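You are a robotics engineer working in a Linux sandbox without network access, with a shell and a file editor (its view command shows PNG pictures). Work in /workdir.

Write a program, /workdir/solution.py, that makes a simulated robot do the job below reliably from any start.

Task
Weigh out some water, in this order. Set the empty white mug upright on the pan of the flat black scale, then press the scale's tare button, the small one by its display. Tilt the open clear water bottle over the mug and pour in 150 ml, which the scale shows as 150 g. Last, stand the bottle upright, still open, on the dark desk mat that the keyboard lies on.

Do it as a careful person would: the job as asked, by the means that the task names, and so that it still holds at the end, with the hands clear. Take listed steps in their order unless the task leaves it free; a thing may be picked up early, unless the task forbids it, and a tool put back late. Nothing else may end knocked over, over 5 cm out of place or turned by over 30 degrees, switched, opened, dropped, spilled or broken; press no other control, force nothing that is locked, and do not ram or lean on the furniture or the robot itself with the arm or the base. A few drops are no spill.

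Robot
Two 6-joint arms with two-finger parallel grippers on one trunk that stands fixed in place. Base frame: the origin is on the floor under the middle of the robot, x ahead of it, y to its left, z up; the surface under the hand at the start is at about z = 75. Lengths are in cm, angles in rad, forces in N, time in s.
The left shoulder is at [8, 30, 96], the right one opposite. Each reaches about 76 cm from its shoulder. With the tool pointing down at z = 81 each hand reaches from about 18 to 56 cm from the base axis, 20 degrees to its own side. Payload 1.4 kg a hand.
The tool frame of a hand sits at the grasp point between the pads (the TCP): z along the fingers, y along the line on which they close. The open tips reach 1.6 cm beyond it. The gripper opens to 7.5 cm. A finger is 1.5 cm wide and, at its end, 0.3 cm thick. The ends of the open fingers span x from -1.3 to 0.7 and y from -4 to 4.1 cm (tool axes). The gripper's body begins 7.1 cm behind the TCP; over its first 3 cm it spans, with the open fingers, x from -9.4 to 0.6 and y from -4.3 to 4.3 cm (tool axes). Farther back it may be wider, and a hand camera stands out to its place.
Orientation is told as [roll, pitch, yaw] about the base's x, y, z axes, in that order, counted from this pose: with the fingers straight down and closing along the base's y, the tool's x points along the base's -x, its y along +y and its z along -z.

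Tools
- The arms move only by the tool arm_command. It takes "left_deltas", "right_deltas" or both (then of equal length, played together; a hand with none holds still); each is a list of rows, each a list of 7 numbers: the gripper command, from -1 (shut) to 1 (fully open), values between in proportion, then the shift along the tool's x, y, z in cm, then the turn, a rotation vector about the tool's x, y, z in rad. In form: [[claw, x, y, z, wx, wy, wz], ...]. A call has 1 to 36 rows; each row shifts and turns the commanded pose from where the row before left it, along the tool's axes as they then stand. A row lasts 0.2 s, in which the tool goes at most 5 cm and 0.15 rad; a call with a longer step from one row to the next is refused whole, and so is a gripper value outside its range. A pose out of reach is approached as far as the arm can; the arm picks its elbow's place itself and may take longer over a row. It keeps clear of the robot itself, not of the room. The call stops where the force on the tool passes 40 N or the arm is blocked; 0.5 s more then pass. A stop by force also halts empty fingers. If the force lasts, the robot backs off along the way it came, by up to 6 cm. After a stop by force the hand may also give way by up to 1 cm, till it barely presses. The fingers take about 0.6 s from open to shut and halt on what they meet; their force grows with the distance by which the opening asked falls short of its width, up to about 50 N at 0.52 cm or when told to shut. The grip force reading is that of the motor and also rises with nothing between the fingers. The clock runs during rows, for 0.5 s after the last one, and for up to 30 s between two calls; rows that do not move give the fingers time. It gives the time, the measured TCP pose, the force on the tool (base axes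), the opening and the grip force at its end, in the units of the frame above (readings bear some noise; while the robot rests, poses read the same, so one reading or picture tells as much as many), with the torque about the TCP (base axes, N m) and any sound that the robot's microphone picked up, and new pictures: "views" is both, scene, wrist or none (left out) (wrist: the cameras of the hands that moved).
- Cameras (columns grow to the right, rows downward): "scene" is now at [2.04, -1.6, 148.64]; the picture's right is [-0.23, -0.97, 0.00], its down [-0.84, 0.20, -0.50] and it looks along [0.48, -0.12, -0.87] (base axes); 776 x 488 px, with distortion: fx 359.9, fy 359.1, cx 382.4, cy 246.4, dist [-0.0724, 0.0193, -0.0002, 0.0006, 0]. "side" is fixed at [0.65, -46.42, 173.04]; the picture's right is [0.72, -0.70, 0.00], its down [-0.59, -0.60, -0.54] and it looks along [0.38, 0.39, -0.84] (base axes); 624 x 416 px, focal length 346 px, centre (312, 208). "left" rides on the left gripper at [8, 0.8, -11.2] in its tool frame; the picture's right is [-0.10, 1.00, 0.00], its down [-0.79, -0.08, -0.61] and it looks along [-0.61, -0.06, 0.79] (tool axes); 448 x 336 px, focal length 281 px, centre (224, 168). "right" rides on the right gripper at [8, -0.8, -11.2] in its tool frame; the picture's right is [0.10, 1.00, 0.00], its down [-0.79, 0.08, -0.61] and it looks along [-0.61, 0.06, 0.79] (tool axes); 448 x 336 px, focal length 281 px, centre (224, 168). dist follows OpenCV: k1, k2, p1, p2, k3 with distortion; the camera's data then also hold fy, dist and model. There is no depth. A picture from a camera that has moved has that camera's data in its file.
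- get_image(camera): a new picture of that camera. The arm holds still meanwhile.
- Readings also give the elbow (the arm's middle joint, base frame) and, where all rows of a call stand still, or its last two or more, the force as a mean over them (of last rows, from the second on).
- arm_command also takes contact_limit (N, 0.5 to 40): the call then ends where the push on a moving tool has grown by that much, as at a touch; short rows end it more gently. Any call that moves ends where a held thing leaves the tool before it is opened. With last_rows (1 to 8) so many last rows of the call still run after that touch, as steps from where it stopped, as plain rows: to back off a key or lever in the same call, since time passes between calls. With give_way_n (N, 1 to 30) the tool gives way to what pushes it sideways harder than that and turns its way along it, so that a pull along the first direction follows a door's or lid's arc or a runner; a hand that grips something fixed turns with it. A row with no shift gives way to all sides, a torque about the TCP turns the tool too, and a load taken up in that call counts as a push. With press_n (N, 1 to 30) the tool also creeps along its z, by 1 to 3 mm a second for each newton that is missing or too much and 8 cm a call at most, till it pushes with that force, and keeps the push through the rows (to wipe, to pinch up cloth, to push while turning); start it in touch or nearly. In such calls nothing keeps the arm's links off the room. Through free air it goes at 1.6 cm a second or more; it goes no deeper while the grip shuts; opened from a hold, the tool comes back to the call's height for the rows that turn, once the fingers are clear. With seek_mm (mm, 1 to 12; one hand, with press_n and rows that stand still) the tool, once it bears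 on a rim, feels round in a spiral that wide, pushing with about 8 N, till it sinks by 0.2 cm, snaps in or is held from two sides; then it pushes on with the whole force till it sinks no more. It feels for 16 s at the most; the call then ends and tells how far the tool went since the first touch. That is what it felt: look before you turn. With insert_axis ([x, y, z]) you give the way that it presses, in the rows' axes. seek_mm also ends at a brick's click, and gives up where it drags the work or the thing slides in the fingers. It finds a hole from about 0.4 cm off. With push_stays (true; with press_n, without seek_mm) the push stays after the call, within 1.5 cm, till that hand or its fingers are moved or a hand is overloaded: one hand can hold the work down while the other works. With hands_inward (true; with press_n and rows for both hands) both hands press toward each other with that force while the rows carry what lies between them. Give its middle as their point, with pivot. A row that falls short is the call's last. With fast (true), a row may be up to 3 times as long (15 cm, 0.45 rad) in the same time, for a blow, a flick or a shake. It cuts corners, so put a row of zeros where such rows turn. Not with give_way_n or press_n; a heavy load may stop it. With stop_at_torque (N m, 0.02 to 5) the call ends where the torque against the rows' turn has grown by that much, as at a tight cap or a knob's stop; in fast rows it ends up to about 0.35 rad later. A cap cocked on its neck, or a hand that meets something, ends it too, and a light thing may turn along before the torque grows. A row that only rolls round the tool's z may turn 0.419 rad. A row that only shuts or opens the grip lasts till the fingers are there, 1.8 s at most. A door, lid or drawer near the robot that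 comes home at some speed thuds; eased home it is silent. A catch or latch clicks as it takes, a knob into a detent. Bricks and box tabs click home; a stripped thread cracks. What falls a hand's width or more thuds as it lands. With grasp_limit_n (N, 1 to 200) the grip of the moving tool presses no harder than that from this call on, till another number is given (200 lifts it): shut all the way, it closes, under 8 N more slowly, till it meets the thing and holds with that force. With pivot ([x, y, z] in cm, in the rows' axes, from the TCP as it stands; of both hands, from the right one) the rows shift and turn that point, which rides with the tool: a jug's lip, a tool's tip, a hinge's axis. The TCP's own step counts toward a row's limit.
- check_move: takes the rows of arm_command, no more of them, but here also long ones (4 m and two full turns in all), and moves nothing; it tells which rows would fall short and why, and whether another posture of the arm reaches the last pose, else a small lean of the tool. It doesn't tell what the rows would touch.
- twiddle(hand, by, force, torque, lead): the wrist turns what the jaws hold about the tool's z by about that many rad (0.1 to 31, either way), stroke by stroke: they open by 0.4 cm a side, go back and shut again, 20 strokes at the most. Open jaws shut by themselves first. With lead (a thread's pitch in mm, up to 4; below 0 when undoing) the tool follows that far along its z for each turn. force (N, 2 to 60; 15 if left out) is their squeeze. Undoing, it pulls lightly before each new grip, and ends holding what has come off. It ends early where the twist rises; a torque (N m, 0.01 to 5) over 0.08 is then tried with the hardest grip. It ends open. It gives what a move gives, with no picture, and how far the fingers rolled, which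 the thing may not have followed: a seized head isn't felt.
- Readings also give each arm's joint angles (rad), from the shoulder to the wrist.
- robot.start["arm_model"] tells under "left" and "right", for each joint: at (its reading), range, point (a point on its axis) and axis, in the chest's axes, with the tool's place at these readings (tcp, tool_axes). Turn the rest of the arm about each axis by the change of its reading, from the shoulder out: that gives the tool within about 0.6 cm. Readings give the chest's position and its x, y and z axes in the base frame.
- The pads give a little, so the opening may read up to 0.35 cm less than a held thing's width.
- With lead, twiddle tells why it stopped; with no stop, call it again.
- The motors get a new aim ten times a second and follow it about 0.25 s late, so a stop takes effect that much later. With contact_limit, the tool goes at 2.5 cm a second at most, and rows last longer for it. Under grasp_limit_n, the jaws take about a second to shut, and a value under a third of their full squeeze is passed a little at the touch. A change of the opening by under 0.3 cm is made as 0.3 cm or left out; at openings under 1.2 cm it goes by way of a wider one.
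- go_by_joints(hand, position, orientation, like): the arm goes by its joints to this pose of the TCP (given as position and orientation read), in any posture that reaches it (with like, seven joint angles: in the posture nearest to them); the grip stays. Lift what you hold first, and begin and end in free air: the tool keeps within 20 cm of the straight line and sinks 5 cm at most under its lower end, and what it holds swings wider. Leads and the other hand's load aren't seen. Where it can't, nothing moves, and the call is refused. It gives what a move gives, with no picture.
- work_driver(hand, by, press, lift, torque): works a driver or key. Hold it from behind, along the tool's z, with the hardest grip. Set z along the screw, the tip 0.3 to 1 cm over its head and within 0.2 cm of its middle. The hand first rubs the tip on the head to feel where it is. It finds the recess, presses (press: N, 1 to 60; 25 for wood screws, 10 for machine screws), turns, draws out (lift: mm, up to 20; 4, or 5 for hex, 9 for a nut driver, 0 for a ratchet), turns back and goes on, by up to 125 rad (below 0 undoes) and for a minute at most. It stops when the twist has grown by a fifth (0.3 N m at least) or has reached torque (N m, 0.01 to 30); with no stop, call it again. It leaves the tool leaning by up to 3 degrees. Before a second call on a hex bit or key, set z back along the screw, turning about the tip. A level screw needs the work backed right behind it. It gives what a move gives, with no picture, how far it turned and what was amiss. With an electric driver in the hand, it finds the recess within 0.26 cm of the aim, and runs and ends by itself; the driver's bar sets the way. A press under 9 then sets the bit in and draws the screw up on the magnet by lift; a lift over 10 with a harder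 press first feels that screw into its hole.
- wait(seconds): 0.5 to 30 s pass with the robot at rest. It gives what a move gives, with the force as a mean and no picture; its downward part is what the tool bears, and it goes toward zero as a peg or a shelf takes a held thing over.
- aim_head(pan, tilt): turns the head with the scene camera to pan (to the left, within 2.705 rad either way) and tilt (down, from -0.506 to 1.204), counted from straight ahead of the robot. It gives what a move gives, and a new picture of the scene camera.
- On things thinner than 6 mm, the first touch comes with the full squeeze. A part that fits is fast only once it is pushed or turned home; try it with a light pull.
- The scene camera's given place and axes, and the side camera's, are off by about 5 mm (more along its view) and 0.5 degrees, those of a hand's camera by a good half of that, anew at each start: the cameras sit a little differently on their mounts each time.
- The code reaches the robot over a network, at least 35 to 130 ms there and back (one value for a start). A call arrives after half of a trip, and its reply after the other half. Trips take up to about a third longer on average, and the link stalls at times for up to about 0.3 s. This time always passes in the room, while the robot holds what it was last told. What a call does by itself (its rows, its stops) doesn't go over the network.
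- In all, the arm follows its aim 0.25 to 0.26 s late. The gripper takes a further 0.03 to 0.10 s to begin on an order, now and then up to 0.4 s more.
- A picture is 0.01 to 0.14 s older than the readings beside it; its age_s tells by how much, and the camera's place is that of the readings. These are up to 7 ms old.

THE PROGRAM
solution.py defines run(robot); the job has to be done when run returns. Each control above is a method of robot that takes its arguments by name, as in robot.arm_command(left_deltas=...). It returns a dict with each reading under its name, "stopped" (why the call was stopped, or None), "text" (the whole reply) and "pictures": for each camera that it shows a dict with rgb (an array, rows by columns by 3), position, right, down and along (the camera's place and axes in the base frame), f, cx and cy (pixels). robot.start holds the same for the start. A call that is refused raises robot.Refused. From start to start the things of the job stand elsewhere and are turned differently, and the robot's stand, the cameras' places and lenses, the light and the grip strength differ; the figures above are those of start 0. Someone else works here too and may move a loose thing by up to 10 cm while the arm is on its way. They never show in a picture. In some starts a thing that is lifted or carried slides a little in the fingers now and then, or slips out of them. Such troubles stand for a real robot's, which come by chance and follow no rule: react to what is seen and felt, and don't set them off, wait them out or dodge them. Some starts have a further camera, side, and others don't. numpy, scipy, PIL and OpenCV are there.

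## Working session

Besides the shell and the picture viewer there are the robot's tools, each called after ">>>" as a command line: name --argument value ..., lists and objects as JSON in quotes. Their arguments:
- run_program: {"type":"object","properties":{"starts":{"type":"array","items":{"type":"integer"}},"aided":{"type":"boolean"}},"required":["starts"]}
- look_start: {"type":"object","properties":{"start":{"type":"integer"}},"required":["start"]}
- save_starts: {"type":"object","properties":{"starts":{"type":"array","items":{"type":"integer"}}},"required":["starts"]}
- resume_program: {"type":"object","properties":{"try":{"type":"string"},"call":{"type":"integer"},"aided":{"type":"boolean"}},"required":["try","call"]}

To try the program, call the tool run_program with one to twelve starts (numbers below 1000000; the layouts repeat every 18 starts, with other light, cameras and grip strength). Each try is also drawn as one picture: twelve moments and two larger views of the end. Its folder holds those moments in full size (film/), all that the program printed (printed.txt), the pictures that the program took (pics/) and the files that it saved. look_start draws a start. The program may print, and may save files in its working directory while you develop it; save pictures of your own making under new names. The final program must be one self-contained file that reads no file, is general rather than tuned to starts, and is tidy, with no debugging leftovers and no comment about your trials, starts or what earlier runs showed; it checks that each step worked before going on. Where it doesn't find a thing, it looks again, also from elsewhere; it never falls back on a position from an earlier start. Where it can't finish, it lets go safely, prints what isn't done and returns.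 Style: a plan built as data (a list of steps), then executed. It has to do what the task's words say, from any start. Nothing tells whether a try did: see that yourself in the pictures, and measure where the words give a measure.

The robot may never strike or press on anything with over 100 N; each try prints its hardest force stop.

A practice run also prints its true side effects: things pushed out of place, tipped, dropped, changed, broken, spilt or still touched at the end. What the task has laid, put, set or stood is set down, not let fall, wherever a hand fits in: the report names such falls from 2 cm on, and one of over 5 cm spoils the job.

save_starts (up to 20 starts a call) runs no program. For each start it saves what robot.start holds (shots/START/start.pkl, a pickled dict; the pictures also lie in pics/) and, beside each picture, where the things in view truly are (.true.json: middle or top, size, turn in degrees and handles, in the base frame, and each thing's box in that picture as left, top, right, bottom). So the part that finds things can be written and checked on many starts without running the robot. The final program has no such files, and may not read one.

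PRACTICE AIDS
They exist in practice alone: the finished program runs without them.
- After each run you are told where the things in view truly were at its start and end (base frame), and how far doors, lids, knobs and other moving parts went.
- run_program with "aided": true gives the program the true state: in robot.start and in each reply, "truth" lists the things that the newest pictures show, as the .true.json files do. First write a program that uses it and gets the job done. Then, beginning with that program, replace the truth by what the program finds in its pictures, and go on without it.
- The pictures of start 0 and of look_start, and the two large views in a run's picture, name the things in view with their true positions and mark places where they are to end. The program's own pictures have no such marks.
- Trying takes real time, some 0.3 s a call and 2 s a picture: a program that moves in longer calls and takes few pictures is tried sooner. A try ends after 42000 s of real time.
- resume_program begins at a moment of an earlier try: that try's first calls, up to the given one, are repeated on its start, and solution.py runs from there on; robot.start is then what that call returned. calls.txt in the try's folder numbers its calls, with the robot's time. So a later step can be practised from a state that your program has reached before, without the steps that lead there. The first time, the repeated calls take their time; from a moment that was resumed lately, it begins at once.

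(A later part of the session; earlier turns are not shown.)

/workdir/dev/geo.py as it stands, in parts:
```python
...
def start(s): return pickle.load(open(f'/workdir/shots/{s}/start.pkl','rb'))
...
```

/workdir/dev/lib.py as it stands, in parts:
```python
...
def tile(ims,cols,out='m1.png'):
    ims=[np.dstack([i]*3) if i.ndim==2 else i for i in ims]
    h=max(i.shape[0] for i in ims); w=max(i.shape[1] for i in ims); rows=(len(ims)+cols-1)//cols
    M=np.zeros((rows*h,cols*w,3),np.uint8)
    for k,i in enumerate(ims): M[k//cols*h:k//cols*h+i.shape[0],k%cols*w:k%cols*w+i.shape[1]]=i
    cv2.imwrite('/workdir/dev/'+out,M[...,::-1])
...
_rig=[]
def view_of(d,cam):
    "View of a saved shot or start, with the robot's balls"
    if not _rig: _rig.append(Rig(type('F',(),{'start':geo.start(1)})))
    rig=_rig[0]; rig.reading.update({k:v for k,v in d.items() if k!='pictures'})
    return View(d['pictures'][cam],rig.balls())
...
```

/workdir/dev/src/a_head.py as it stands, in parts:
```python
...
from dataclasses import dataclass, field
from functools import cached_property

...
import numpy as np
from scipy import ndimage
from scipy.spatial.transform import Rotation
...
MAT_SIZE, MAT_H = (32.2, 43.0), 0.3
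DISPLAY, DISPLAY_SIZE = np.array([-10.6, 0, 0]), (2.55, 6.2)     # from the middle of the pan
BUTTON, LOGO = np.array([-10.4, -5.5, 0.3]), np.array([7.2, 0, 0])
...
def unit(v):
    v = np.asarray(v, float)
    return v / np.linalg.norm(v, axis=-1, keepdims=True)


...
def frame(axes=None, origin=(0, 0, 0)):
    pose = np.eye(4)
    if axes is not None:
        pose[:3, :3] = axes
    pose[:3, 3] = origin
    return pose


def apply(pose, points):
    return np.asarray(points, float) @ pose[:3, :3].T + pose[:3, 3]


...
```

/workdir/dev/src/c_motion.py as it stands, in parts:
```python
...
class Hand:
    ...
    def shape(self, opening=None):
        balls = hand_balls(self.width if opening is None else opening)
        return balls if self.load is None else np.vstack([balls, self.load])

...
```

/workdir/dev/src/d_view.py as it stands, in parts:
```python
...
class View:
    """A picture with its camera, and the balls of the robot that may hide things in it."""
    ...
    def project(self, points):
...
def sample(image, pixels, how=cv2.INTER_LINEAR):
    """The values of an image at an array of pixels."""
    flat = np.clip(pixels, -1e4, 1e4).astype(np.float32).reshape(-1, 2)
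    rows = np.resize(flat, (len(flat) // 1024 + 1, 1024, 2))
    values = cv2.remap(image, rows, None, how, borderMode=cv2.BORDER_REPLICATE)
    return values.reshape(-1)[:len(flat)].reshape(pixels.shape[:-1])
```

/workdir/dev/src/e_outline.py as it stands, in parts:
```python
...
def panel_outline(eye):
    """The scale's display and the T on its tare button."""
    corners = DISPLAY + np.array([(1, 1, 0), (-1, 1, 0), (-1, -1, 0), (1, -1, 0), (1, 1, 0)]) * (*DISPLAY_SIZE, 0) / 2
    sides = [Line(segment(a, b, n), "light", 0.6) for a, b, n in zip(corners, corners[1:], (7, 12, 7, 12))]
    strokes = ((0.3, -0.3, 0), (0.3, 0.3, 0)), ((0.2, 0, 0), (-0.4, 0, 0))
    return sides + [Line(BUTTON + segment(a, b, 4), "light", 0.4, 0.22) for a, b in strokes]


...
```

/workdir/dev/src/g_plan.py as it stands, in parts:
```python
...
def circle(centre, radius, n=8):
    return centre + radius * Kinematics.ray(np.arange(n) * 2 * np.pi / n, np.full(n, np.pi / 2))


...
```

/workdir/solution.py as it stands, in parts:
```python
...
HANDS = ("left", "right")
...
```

View /workdir/dev/m1.png

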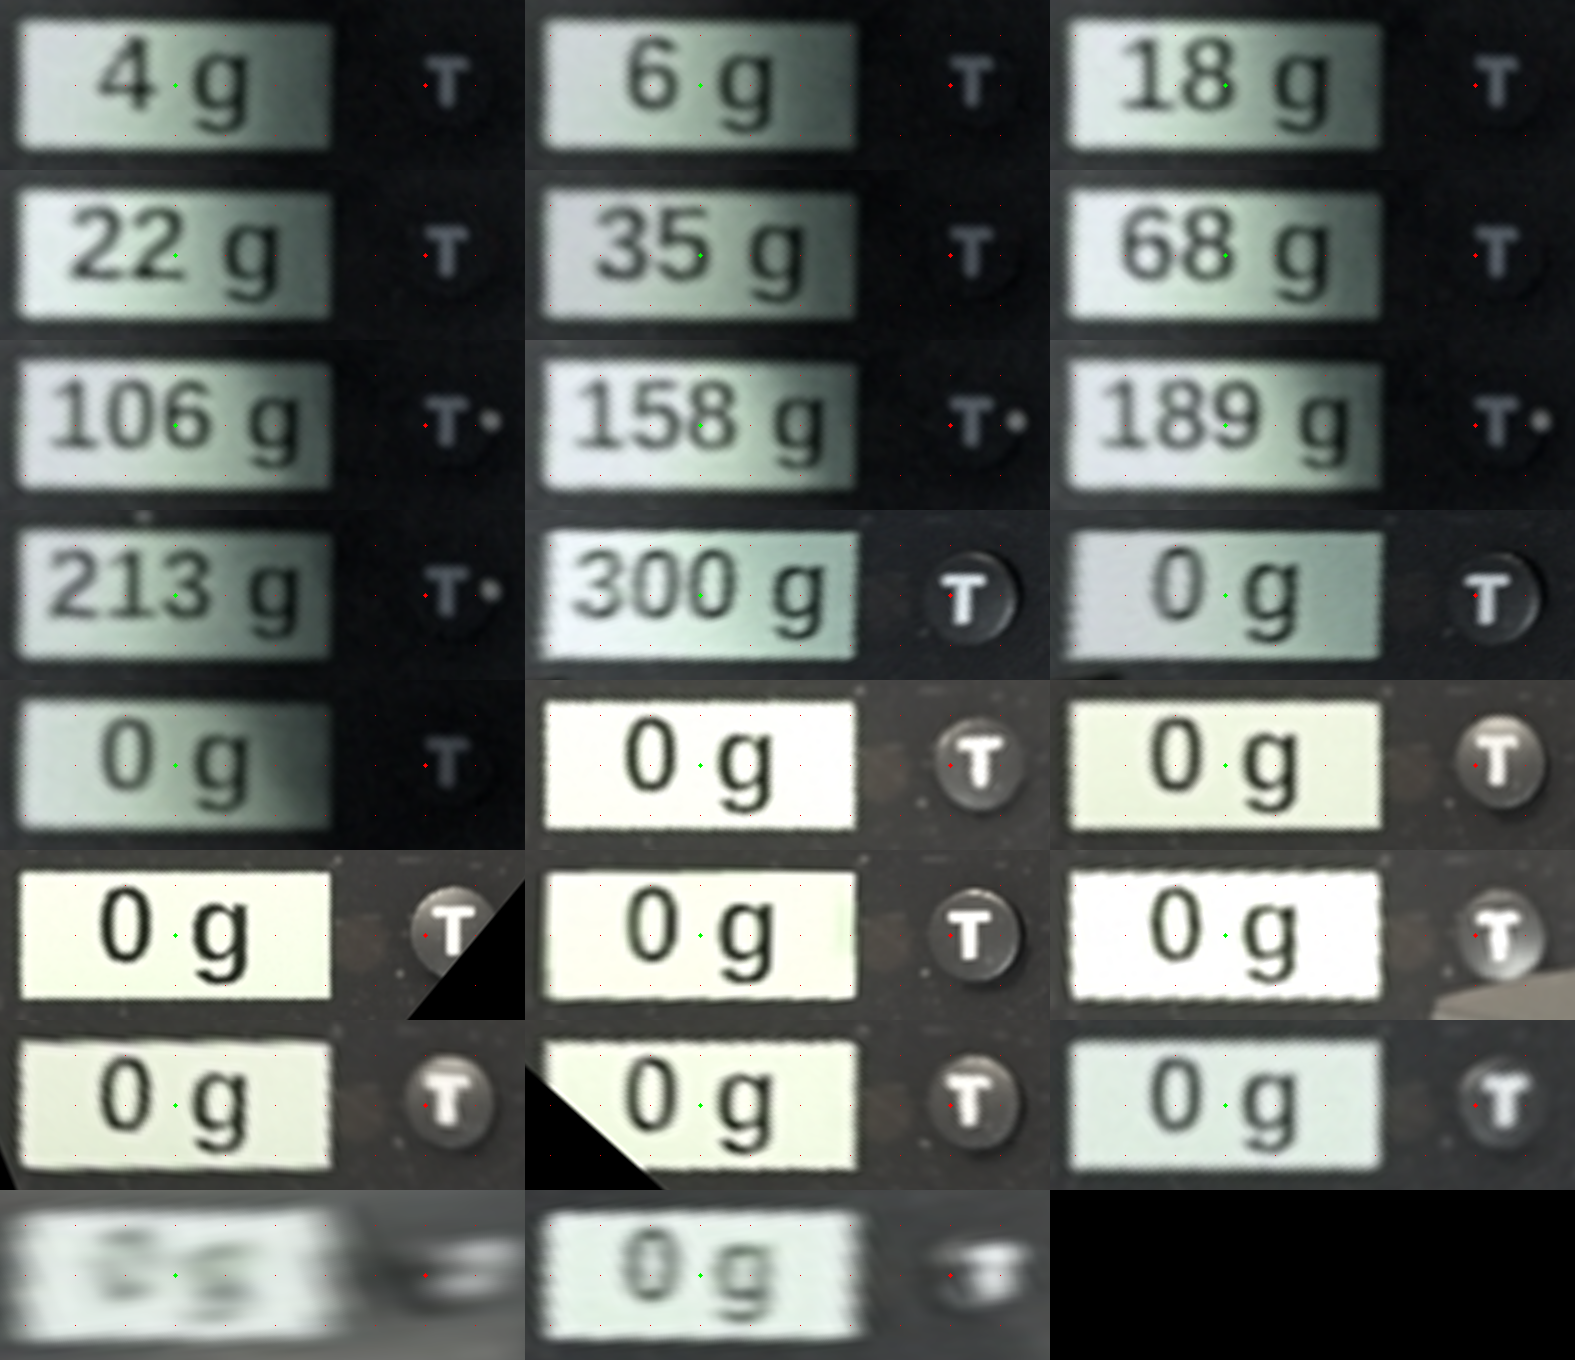

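```bash
cd /workdir/dev; sed -i 's/np.array(\[-10.6, 0, 0\])/np.array([-10.4, 0, 0])/' src/a_head.py; sed -i 's/from scipy import ndimage/from scipy import ndimage\nfrom scipy.interpolate import CubicSpline/; s/from functools import cached_property/from functools import cache, cached_property/' src/a_head.py
sed -i 's/strokes = ((0.3, -0.3, 0), (0.3, 0.3, 0)), ((0.2, 0, 0), (-0.4, 0, 0))/strokes = ((0.36, -0.35, 0), (0.36, 0.35, 0)), ((0.2, 0, 0), (-0.45, 0, 0))/' src/e_outline.py
cat > src/f_read.py <<'E'


# ---------------------------------------------------------------- reading the display

# The pen strokes of each sign, as x, y, x, y, ... in hundredths of the font's size.
GLYPHS = {
    "0": [(28, 66, 13, 57, 8, 34, 13, 12, 28, 3, 43, 12, 47, 34, 43, 57, 28, 66)],
    "1": [(30, 66, 30, 4), (28, 65, 12, 54), (11, 4, 47, 4)],
    "2": [(10, 53, 16, 63, 28, 66, 41, 62, 45, 50, 38, 37, 18, 19, 9, 5), (9, 4, 47, 4)],
    "3": [(10, 54, 16, 63, 28, 66, 40, 62, 44, 51, 37, 39, 24, 36), (24, 36, 40, 32, 47, 19, 41, 7, 28, 3, 14, 7, 9, 15)],
    "4": [(39, 3, 39, 65), (38, 65, 6, 20), (6, 19, 50, 19)],
    "5": [(45, 65, 15, 65), (15, 65, 12, 36), (13, 37, 28, 42, 42, 36, 47, 23, 41, 8, 27, 3, 14, 7, 9, 14)],
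    "6": [(45, 58, 40, 64, 30, 66, 16, 59, 10, 35, 14, 11, 29, 3, 42, 9, 47, 22, 42, 36, 30, 41, 17, 36, 11, 27)],
    "7": [(8, 65, 47, 65), (47, 63, 33, 39, 25, 19, 22, 3)],
    "8": [(28, 36, 15, 41, 11, 52, 16, 63, 28, 66, 40, 63, 45, 52, 41, 41, 28, 36),
          (28, 36, 13, 31, 9, 19, 14, 7, 28, 3, 42, 7, 47, 19, 43, 31, 28, 36)],
    "9": [(11, 11, 16, 5, 26, 3, 40, 10, 46, 34, 42, 58, 27, 66, 14, 60, 9, 47, 14, 33, 26, 28, 39, 33, 45, 42)],
    "g": [(44, 36, 38, 47, 26, 50, 13, 44, 9, 27, 13, 9, 25, 3, 38, 7, 44, 18), (45, 50, 45, 2),
          (45, 2, 40, -13, 27, -17, 16, -14, 11, -9)],
    "-": [(8, 26, 26, 26)],
    " ": [],
}
ADVANCE = {" ": 27.8, "-": 33.3}
DOTS, FIELD = 12, (68, 26)                  # the straightened display: dots to a cm, columns and rows
NUMBERS = np.arange(-30, 560)


@cache
def stroke_points(sign):
    strokes = [np.reshape(stroke, (-1, 2)) for stroke in GLYPHS[sign]]
    return [CubicSpline(np.arange(len(s)), s)(np.linspace(0, len(s) - 1, 6 * len(s))) for s in strokes]


@cache
def typeset():
    """Each of NUMBERS as the display would show it."""
    fine, pages = 6, []
    for number in NUMBERS:
        text = f"{number} g"
        lefts = np.cumsum([0] + [ADVANCE.get(sign, 55.6) for sign in text])
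        size = min(2.22, 506 / lefts[-1]) / 100 * DOTS * fine
        page = np.zeros((FIELD[1] * fine, FIELD[0] * fine), np.uint8)
        for sign, left in zip(text, lefts):
            for points in stroke_points(sign):
                dots = (points + (left - lefts[-1] / 2, -24.5)) * (size, -size) + np.array(FIELD) * fine / 2 - 0.5
                cv2.polylines(page, [np.int32(16 * dots)], False, 255, round(8.5 * size), cv2.LINE_AA, 4)
        pages.append(cv2.resize(page, FIELD, interpolation=cv2.INTER_AREA))
    return np.array(pages, np.float32)


def standardised(pages):
    """Pages without their shading, as rows of length 1."""
    pages = pages - ndimage.gaussian_filter(pages, (0, 9, 4))
    return unit(pages.reshape(len(pages), -1) + 1e-9).astype(np.float32)


class Reader:
    """Reads the display in the pictures of a camera that stays where it is."""

    def __init__(self, view, scale):
        self.scale = scale
        corner = view.project(self.dots()[13:15, 34:36])
        to_dots = np.linalg.inv(np.column_stack([corner[0, 1] - corner[0, 0], corner[1, 0] - corner[0, 0]]))
        offsets = np.stack(np.meshgrid(np.arange(-6, 7), np.arange(-6, 7)), -1)
        self.patterns = []
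        for blur in (0.75, 1.25):
            kernel = np.exp(-0.5 * np.square(offsets @ np.linalg.inv(to_dots * blur).T).sum(-1))
            self.patterns.append(standardised(np.array([cv2.filter2D(page, -1, kernel) for page in typeset()])))

    def dots(self, margin=0):
        across, down = np.meshgrid(*((np.arange(-margin, n + margin) - (n - 1) / 2) / DOTS for n in FIELD))
        return apply(self.scale, DISPLAY - np.stack([down, across, 0 * down], -1))

    def read(self, view):
        """The number shown and how well it matches, from 0 to 1."""
        grey = sample(view.rgb.mean(2, dtype=np.float32), view.project(self.dots(2)), cv2.INTER_CUBIC)
        paper = cv2.GaussianBlur(cv2.morphologyEx(grey, cv2.MORPH_CLOSE, np.ones((9, 9))), (0, 0), 1.5)
        ink = np.maximum(1 - grey / (paper + 1), 0)
        ink /= ndimage.gaussian_filter1d(ndimage.maximum_filter1d(ink[4:-4].max(0), 15), 4) + 0.12
        pages = [cv2.getRectSubPix(ink, FIELD, ((ink.shape[1] - 1) / 2 + x, (ink.shape[0] - 1) / 2 + y))
                 for x in np.arange(-1.5, 1.6, 0.75) for y in np.arange(-1.5, 1.6, 0.75)]
        pages = standardised(np.array(pages))
        match = np.max([(patterns @ pages.T).max(1) for patterns in self.patterns], 0)
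        self.match = match
        return int(NUMBERS[np.argmax(match)]), float(match.max())
E
cat > t12.py <<'E'
from lib import *
D=pickle.load(open('ocr.pkl','rb')); t0=time.process_time(); typeset(); print('typeset',time.process_time()-t0)
rng=np.random.default_rng(0)
def mk(rgb,pose): return View(dict(rgb=rgb,right=pose[:3,0],down=pose[:3,1],along=pose[:3,2],position=pose[:3,3],f=281.2,cx=224,cy=168))
for blur,noise in((0,0),(.8,3),(1.2,5),(1.5,6)):
    res=[]; rd=None
    for k,(rgb,pose,F,n) in enumerate(D):
        if blur: rgb=(cv2.GaussianBlur(rgb.astype(np.float32),(0,0),blur)+rng.normal(0,noise,rgb.shape)).clip(0,255).astype(np.uint8)
        v=mk(rgb,pose); F=F@frame(None,(-.2,0,0))
        if k==0 or k>=78: t0=time.process_time(); rd=Reader(v,F); t1=time.process_time()-t0
        rd.scale=F; t0=time.process_time(); m,q=rd.read(v); dt=time.process_time()-t0
        mm=rd.match.copy(); own=mm[NUMBERS==n][0]; mm[NUMBERS==n]=-1; res.append((k,n,m,q,own-mm.max(),NUMBERS[mm.argmax()]))
    R=np.array(res); print(blur,'wrong',[(int(r[0]),int(r[1]),int(r[2]),round(r[3],2)) for r in res if r[1]!=r[2]],'q',np.percentile(R[:,3],[0,10,50,100]),'margin',np.percentile(R[:,4],[0,10,50])*100,'%.3f %.3f'%(t1,dt))
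    if not blur: print([(int(r[1]),int(r[5]),round(r[4]*100,1)) for r in sorted(res,key=lambda r:r[4])[:12]])
tile([cv2.resize(typeset()[NUMBERS==n][0].astype(np.uint8),None,fx=4,fy=4) for n in(4,68,106,158,237,-12,95,300)],4)
E
python3 t12.py
```

```text
typeset 0.23941002599999994
0 wrong [] q [0.61 0.85 0.88 0.91] margin [1.32 2.08 4.58] 0.451 0.005
[(59, 69, np.float32(1.3)), (95, 96, np.float32(1.6)), (45, 46, np.float32(1.7)), (106, 108, np.float32(1.7)), (0, 1, np.float32(1.8)), (95, 96, np.float32(1.8)), (35, 36, np.float32(1.8)), (166, 168, np.float32(1.8)), (176, 178, np.float32(1.9)), (145, 146, np.float32(2.1)), (25, 26, np.float32(2.1)), (158, 168, np.float32(2.2))]
0.8 wrong [] q [0.42 0.83 0.86 0.89] margin [0.45 2.15 4.68] 0.441 0.005
1.2 wrong [(89, 0, -5, 0.18), (90, 0, 1, 0.55)] q [0.18 0.74 0.79 0.88] margin [-2.74  1.15  4.23] 0.441 0.005
1.5 wrong [(25, 84, 64, 0.71), (46, 118, 114, 0.72), (78, 300, 100, 0.82), (89, 0, 77, 0.07), (90, 0, 1, 0.37)] q [0.07 0.62 0.7  0.86] margin [-11.49   0.69   3.53] 0.449 0.005
```

View /workdir/dev/m1.png

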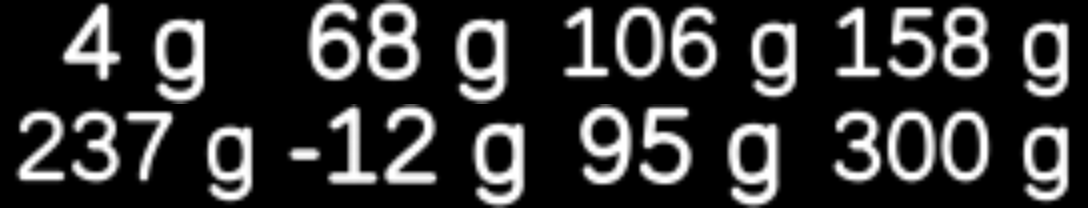

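```bash
cd /workdir/dev; cat > t13.py <<'E'
from lib import *
D=pickle.load(open('ocr.pkl','rb'))
def mk(rgb,pose): return View(dict(rgb=rgb,right=pose[:3,0],down=pose[:3,1],along=pose[:3,2],position=pose[:3,3],f=281.2,cx=224,cy=168))
ims=[]
for k in(3,7,17,21,44,54,56,64,78,83):
    rgb,pose,F,n=D[k]; v=mk(rgb,pose); rd=Reader(v,F@frame(None,(-.2,0,0)))
    grey=sample(v.rgb.mean(2,dtype=np.float32),v.project(rd.dots(0)),cv2.INTER_CUBIC)
    paper = cv2.GaussianBlur(cv2.morphologyEx(grey, cv2.MORPH_CLOSE, np.ones((9, 9))), (0, 0), 1.5); ink = np.maximum(1 - grey / (paper + 1), 0)
    t=cv2.GaussianBlur(typeset()[NUMBERS==n][0],(0,0),1.)
    ims.append(cv2.resize(np.dstack([ink/ink.max()*255,t/t.max()*255,t*0]).astype(np.uint8),None,fx=7,fy=7,interpolation=cv2.INTER_CUBIC))
tile(ims,3)
E
python3 t13.py
```

```text
(no output)
```

View /workdir/dev/m1.png

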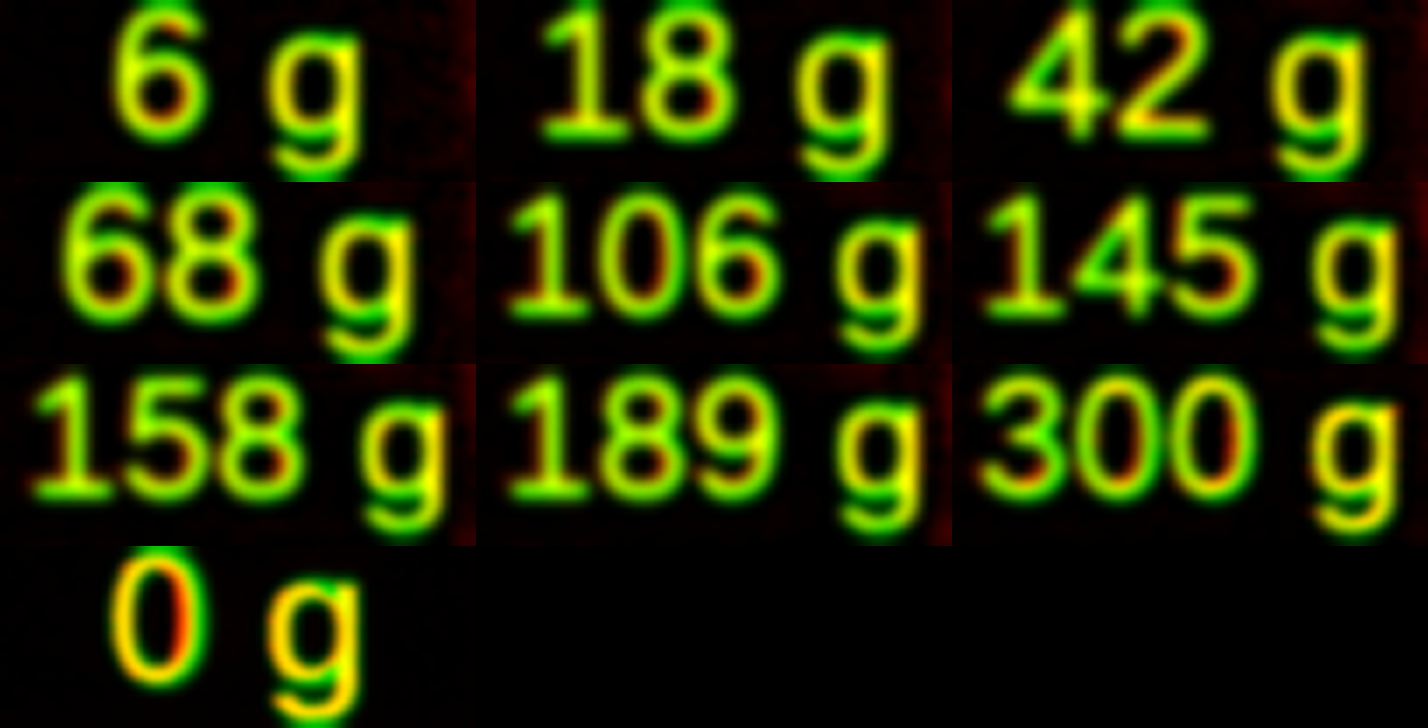

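```bash
cd /workdir/dev; cat > t13.py <<'E'
from lib import *
from scipy.optimize import minimize
D=pickle.load(open('ocr.pkl','rb'))
def mk(rgb,pose): return View(dict(rgb=rgb,right=pose[:3,0],down=pose[:3,1],along=pose[:3,2],position=pose[:3,3],f=281.2,cx=224,cy=168))
P=[]; seen=set()
for k,(rgb,pose,F,n) in enumerate(D[:88]):
    if n in seen and k<78: continue
    seen.add(n); v=mk(rgb,pose); rd=Reader.__new__(Reader); rd.scale=F@frame(None,(-.2,0,0))
    grey=sample(v.rgb.mean(2,dtype=np.float32),v.project(rd.dots(2)),cv2.INTER_CUBIC)
    paper = cv2.GaussianBlur(cv2.morphologyEx(grey, cv2.MORPH_CLOSE, np.ones((9, 9))), (0, 0), 1.5); ink = np.maximum(1 - grey / (paper + 1), 0)
    ink /= ndimage.gaussian_filter1d(ndimage.maximum_filter1d(ink[4:-4].max(0), 15), 4) + 0.12
    P.append((n,standardised(ink[None,2:-2,2:-2])[0]))
def render(n,p):
    s1,s3,gx,gy,dx,dg,vo,sp,bl=p; text=f"{n} g"; fine=6
    lefts=np.cumsum([0]+[sp if c==' ' else 55.6 for c in text]); size=(s3 if n>99 else s1)/100*DOTS*fine
    page=np.zeros((FIELD[1]*fine,FIELD[0]*fine),np.uint8)
    for c,left in zip(text,lefts):
        for pts in stroke_points(c):
            q=(pts-(28,vo))*(gx,gy)+(28+left-lefts[-1]/2+dx,dg*(c=='g')); dots=q*(size,-size)+np.array(FIELD)*fine/2-.5
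            cv2.polylines(page,[np.int32(16*dots)],False,255,round(8.5*size),cv2.LINE_AA,4)
    return standardised(cv2.GaussianBlur(cv2.resize(page,FIELD,interpolation=cv2.INTER_AREA).astype(np.float32),(0,0),bl)[None])[0]
f=lambda p:-np.mean([render(n,p)@x for n,x in P])
p0=np.array([2.22,2.02,.95,.95,0,0,24.5,27.8,1.]); S=np.array([.05,.05,.03,.03,1,1,1,1,.1])
r=minimize(lambda z:f(p0+z*S),np.zeros(9),method='Powell',options=dict(xtol=.05,ftol=1e-4)); np.set_printoptions(precision=3); print(f(p0),r.fun,p0+r.x*S)
E
python3 t13.py
```

```text
-0.90779656 -0.9411902 [ 2.21   2.035  0.979  0.925 -1.088 -1.586 23.315 29.708  0.908]
```

```bash
cd /workdir/dev; python3 - <<'E'
p='src/f_read.py'; s=open(p).read()
s=s.replace('ADVANCE = {" ": 27.8,','ADVANCE = {" ": 29.7,').replace("size = min(2.22, 506 / lefts[-1])","size = min(2.21, 513 / lefts[-1])")
s=s.replace("(points + (left - lefts[-1] / 2, -24.5)) * (size, -size)","(points + (left - 1 - lefts[-1] / 2, -23.5)) * (size, -0.93 * size)")
s=s.replace('''[(44, 36, 38, 47, 26, 50, 13, 44, 9, 27, 13, 9, 25, 3, 38, 7, 44, 18), (45, 50, 45, 2),
          (45, 2, 40, -13, 27, -17, 16, -14, 11, -9)]''','''[(44, 34, 38, 45, 26, 48, 13, 42, 9, 25, 13, 7, 25, 1, 38, 5, 44, 16), (45, 48, 45, 0),
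          (45, 0, 40, -15, 27, -19, 16, -16, 11, -11)]''')
open(p,'w').write(s)
E
python3 t12.py
cat > t14.py <<'E'
from lib import *
ims=[]; acc={'left':0,'right':0}
for s in range(36):
    st=geo.start(s)
    for c in HANDS:
        v=view_of(st,c); acc[c]=acc[c]+v.rgb/36.
        if s<8: ims.append(cv2.resize((255*(v.rgb[100:230,80:370]/255.)**.7).astype(np.uint8),None,fx=1.3,fy=1.3))
for c in HANDS:
    h=_rig[0].hands[c]; v=View(dict(rgb=(255*(acc[c]/255.)**.6).astype(np.uint8),right=h.camera[:3,0],down=h.camera[:3,1],along=h.camera[:3,2],position=h.camera[:3,3],f=281.2,cx=224,cy=168)); im=cv2.resize(v.rgb,None,fx=1.7,fy=1.7)
    for sd in(-1,1):
        for P in((0.5,3.75,1.6),(-1.1,3.75,1.6),(-9.4,3.75,-7),(0.6,3.75,-7),(.6,4.05,1.6),(-3.2,3.75,-1.5)):
            u=v.project(np.array(P)*(1,sd,1)); cv2.circle(im,tuple(np.int32((u+.5)*1.7)),2,(255,0,0),-1)
    cv2.imwrite(f'/tmp/{c}.png',im[...,::-1])
tile(ims,4); top=cv2.imread('m1.png'); b=np.hstack([cv2.imread(f'/tmp/{c}.png') for c in HANDS]); w=min(top.shape[1],b.shape[1]); cv2.imwrite('m1.png',np.vstack([top[:,:w],b[:,:w]]))
E
python3 - <<'E'
s=open('/workdir/dev/t14.py').read().replace("from lib import *","from lib import *\nfrom lib import _rig"); open('/workdir/dev/t14.py','w').write(s)
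E
python3 t14.py
```

```text
typeset 0.258504309
0 wrong [] q [0.7  0.91 0.94 0.96] margin [1.75 2.5  4.85] 0.480 0.005
[(106, 108, np.float32(1.8)), (166, 168, np.float32(1.8)), (176, 178, np.float32(1.9)), (163, 183, np.float32(2.2)), (0, 1, np.float32(2.3)), (158, 156, np.float32(2.4)), (189, 139, np.float32(2.5)), (128, 126, np.float32(2.5)), (68, 88, np.float32(2.5)), (118, 116, np.float32(2.5)), (82, 62, np.float32(2.6)), (84, 64, np.float32(2.7))]
0.8 wrong [] q [0.52 0.89 0.92 0.94] margin [0.4  2.16 4.84] 0.471 0.005
1.2 wrong [(89, 0, 7, 0.19), (90, 0, 1, 0.61)] q [0.19 0.81 0.84 0.93] margin [-1.71  1.54  4.27] 0.472 0.005
1.5 wrong [(51, 130, 120, 0.72), (89, 0, 9, 0.02), (90, 0, 1, 0.43)] q [0.02 0.69 0.74 0.92] margin [-3.73  0.96  3.61] 0.467 0.006
```

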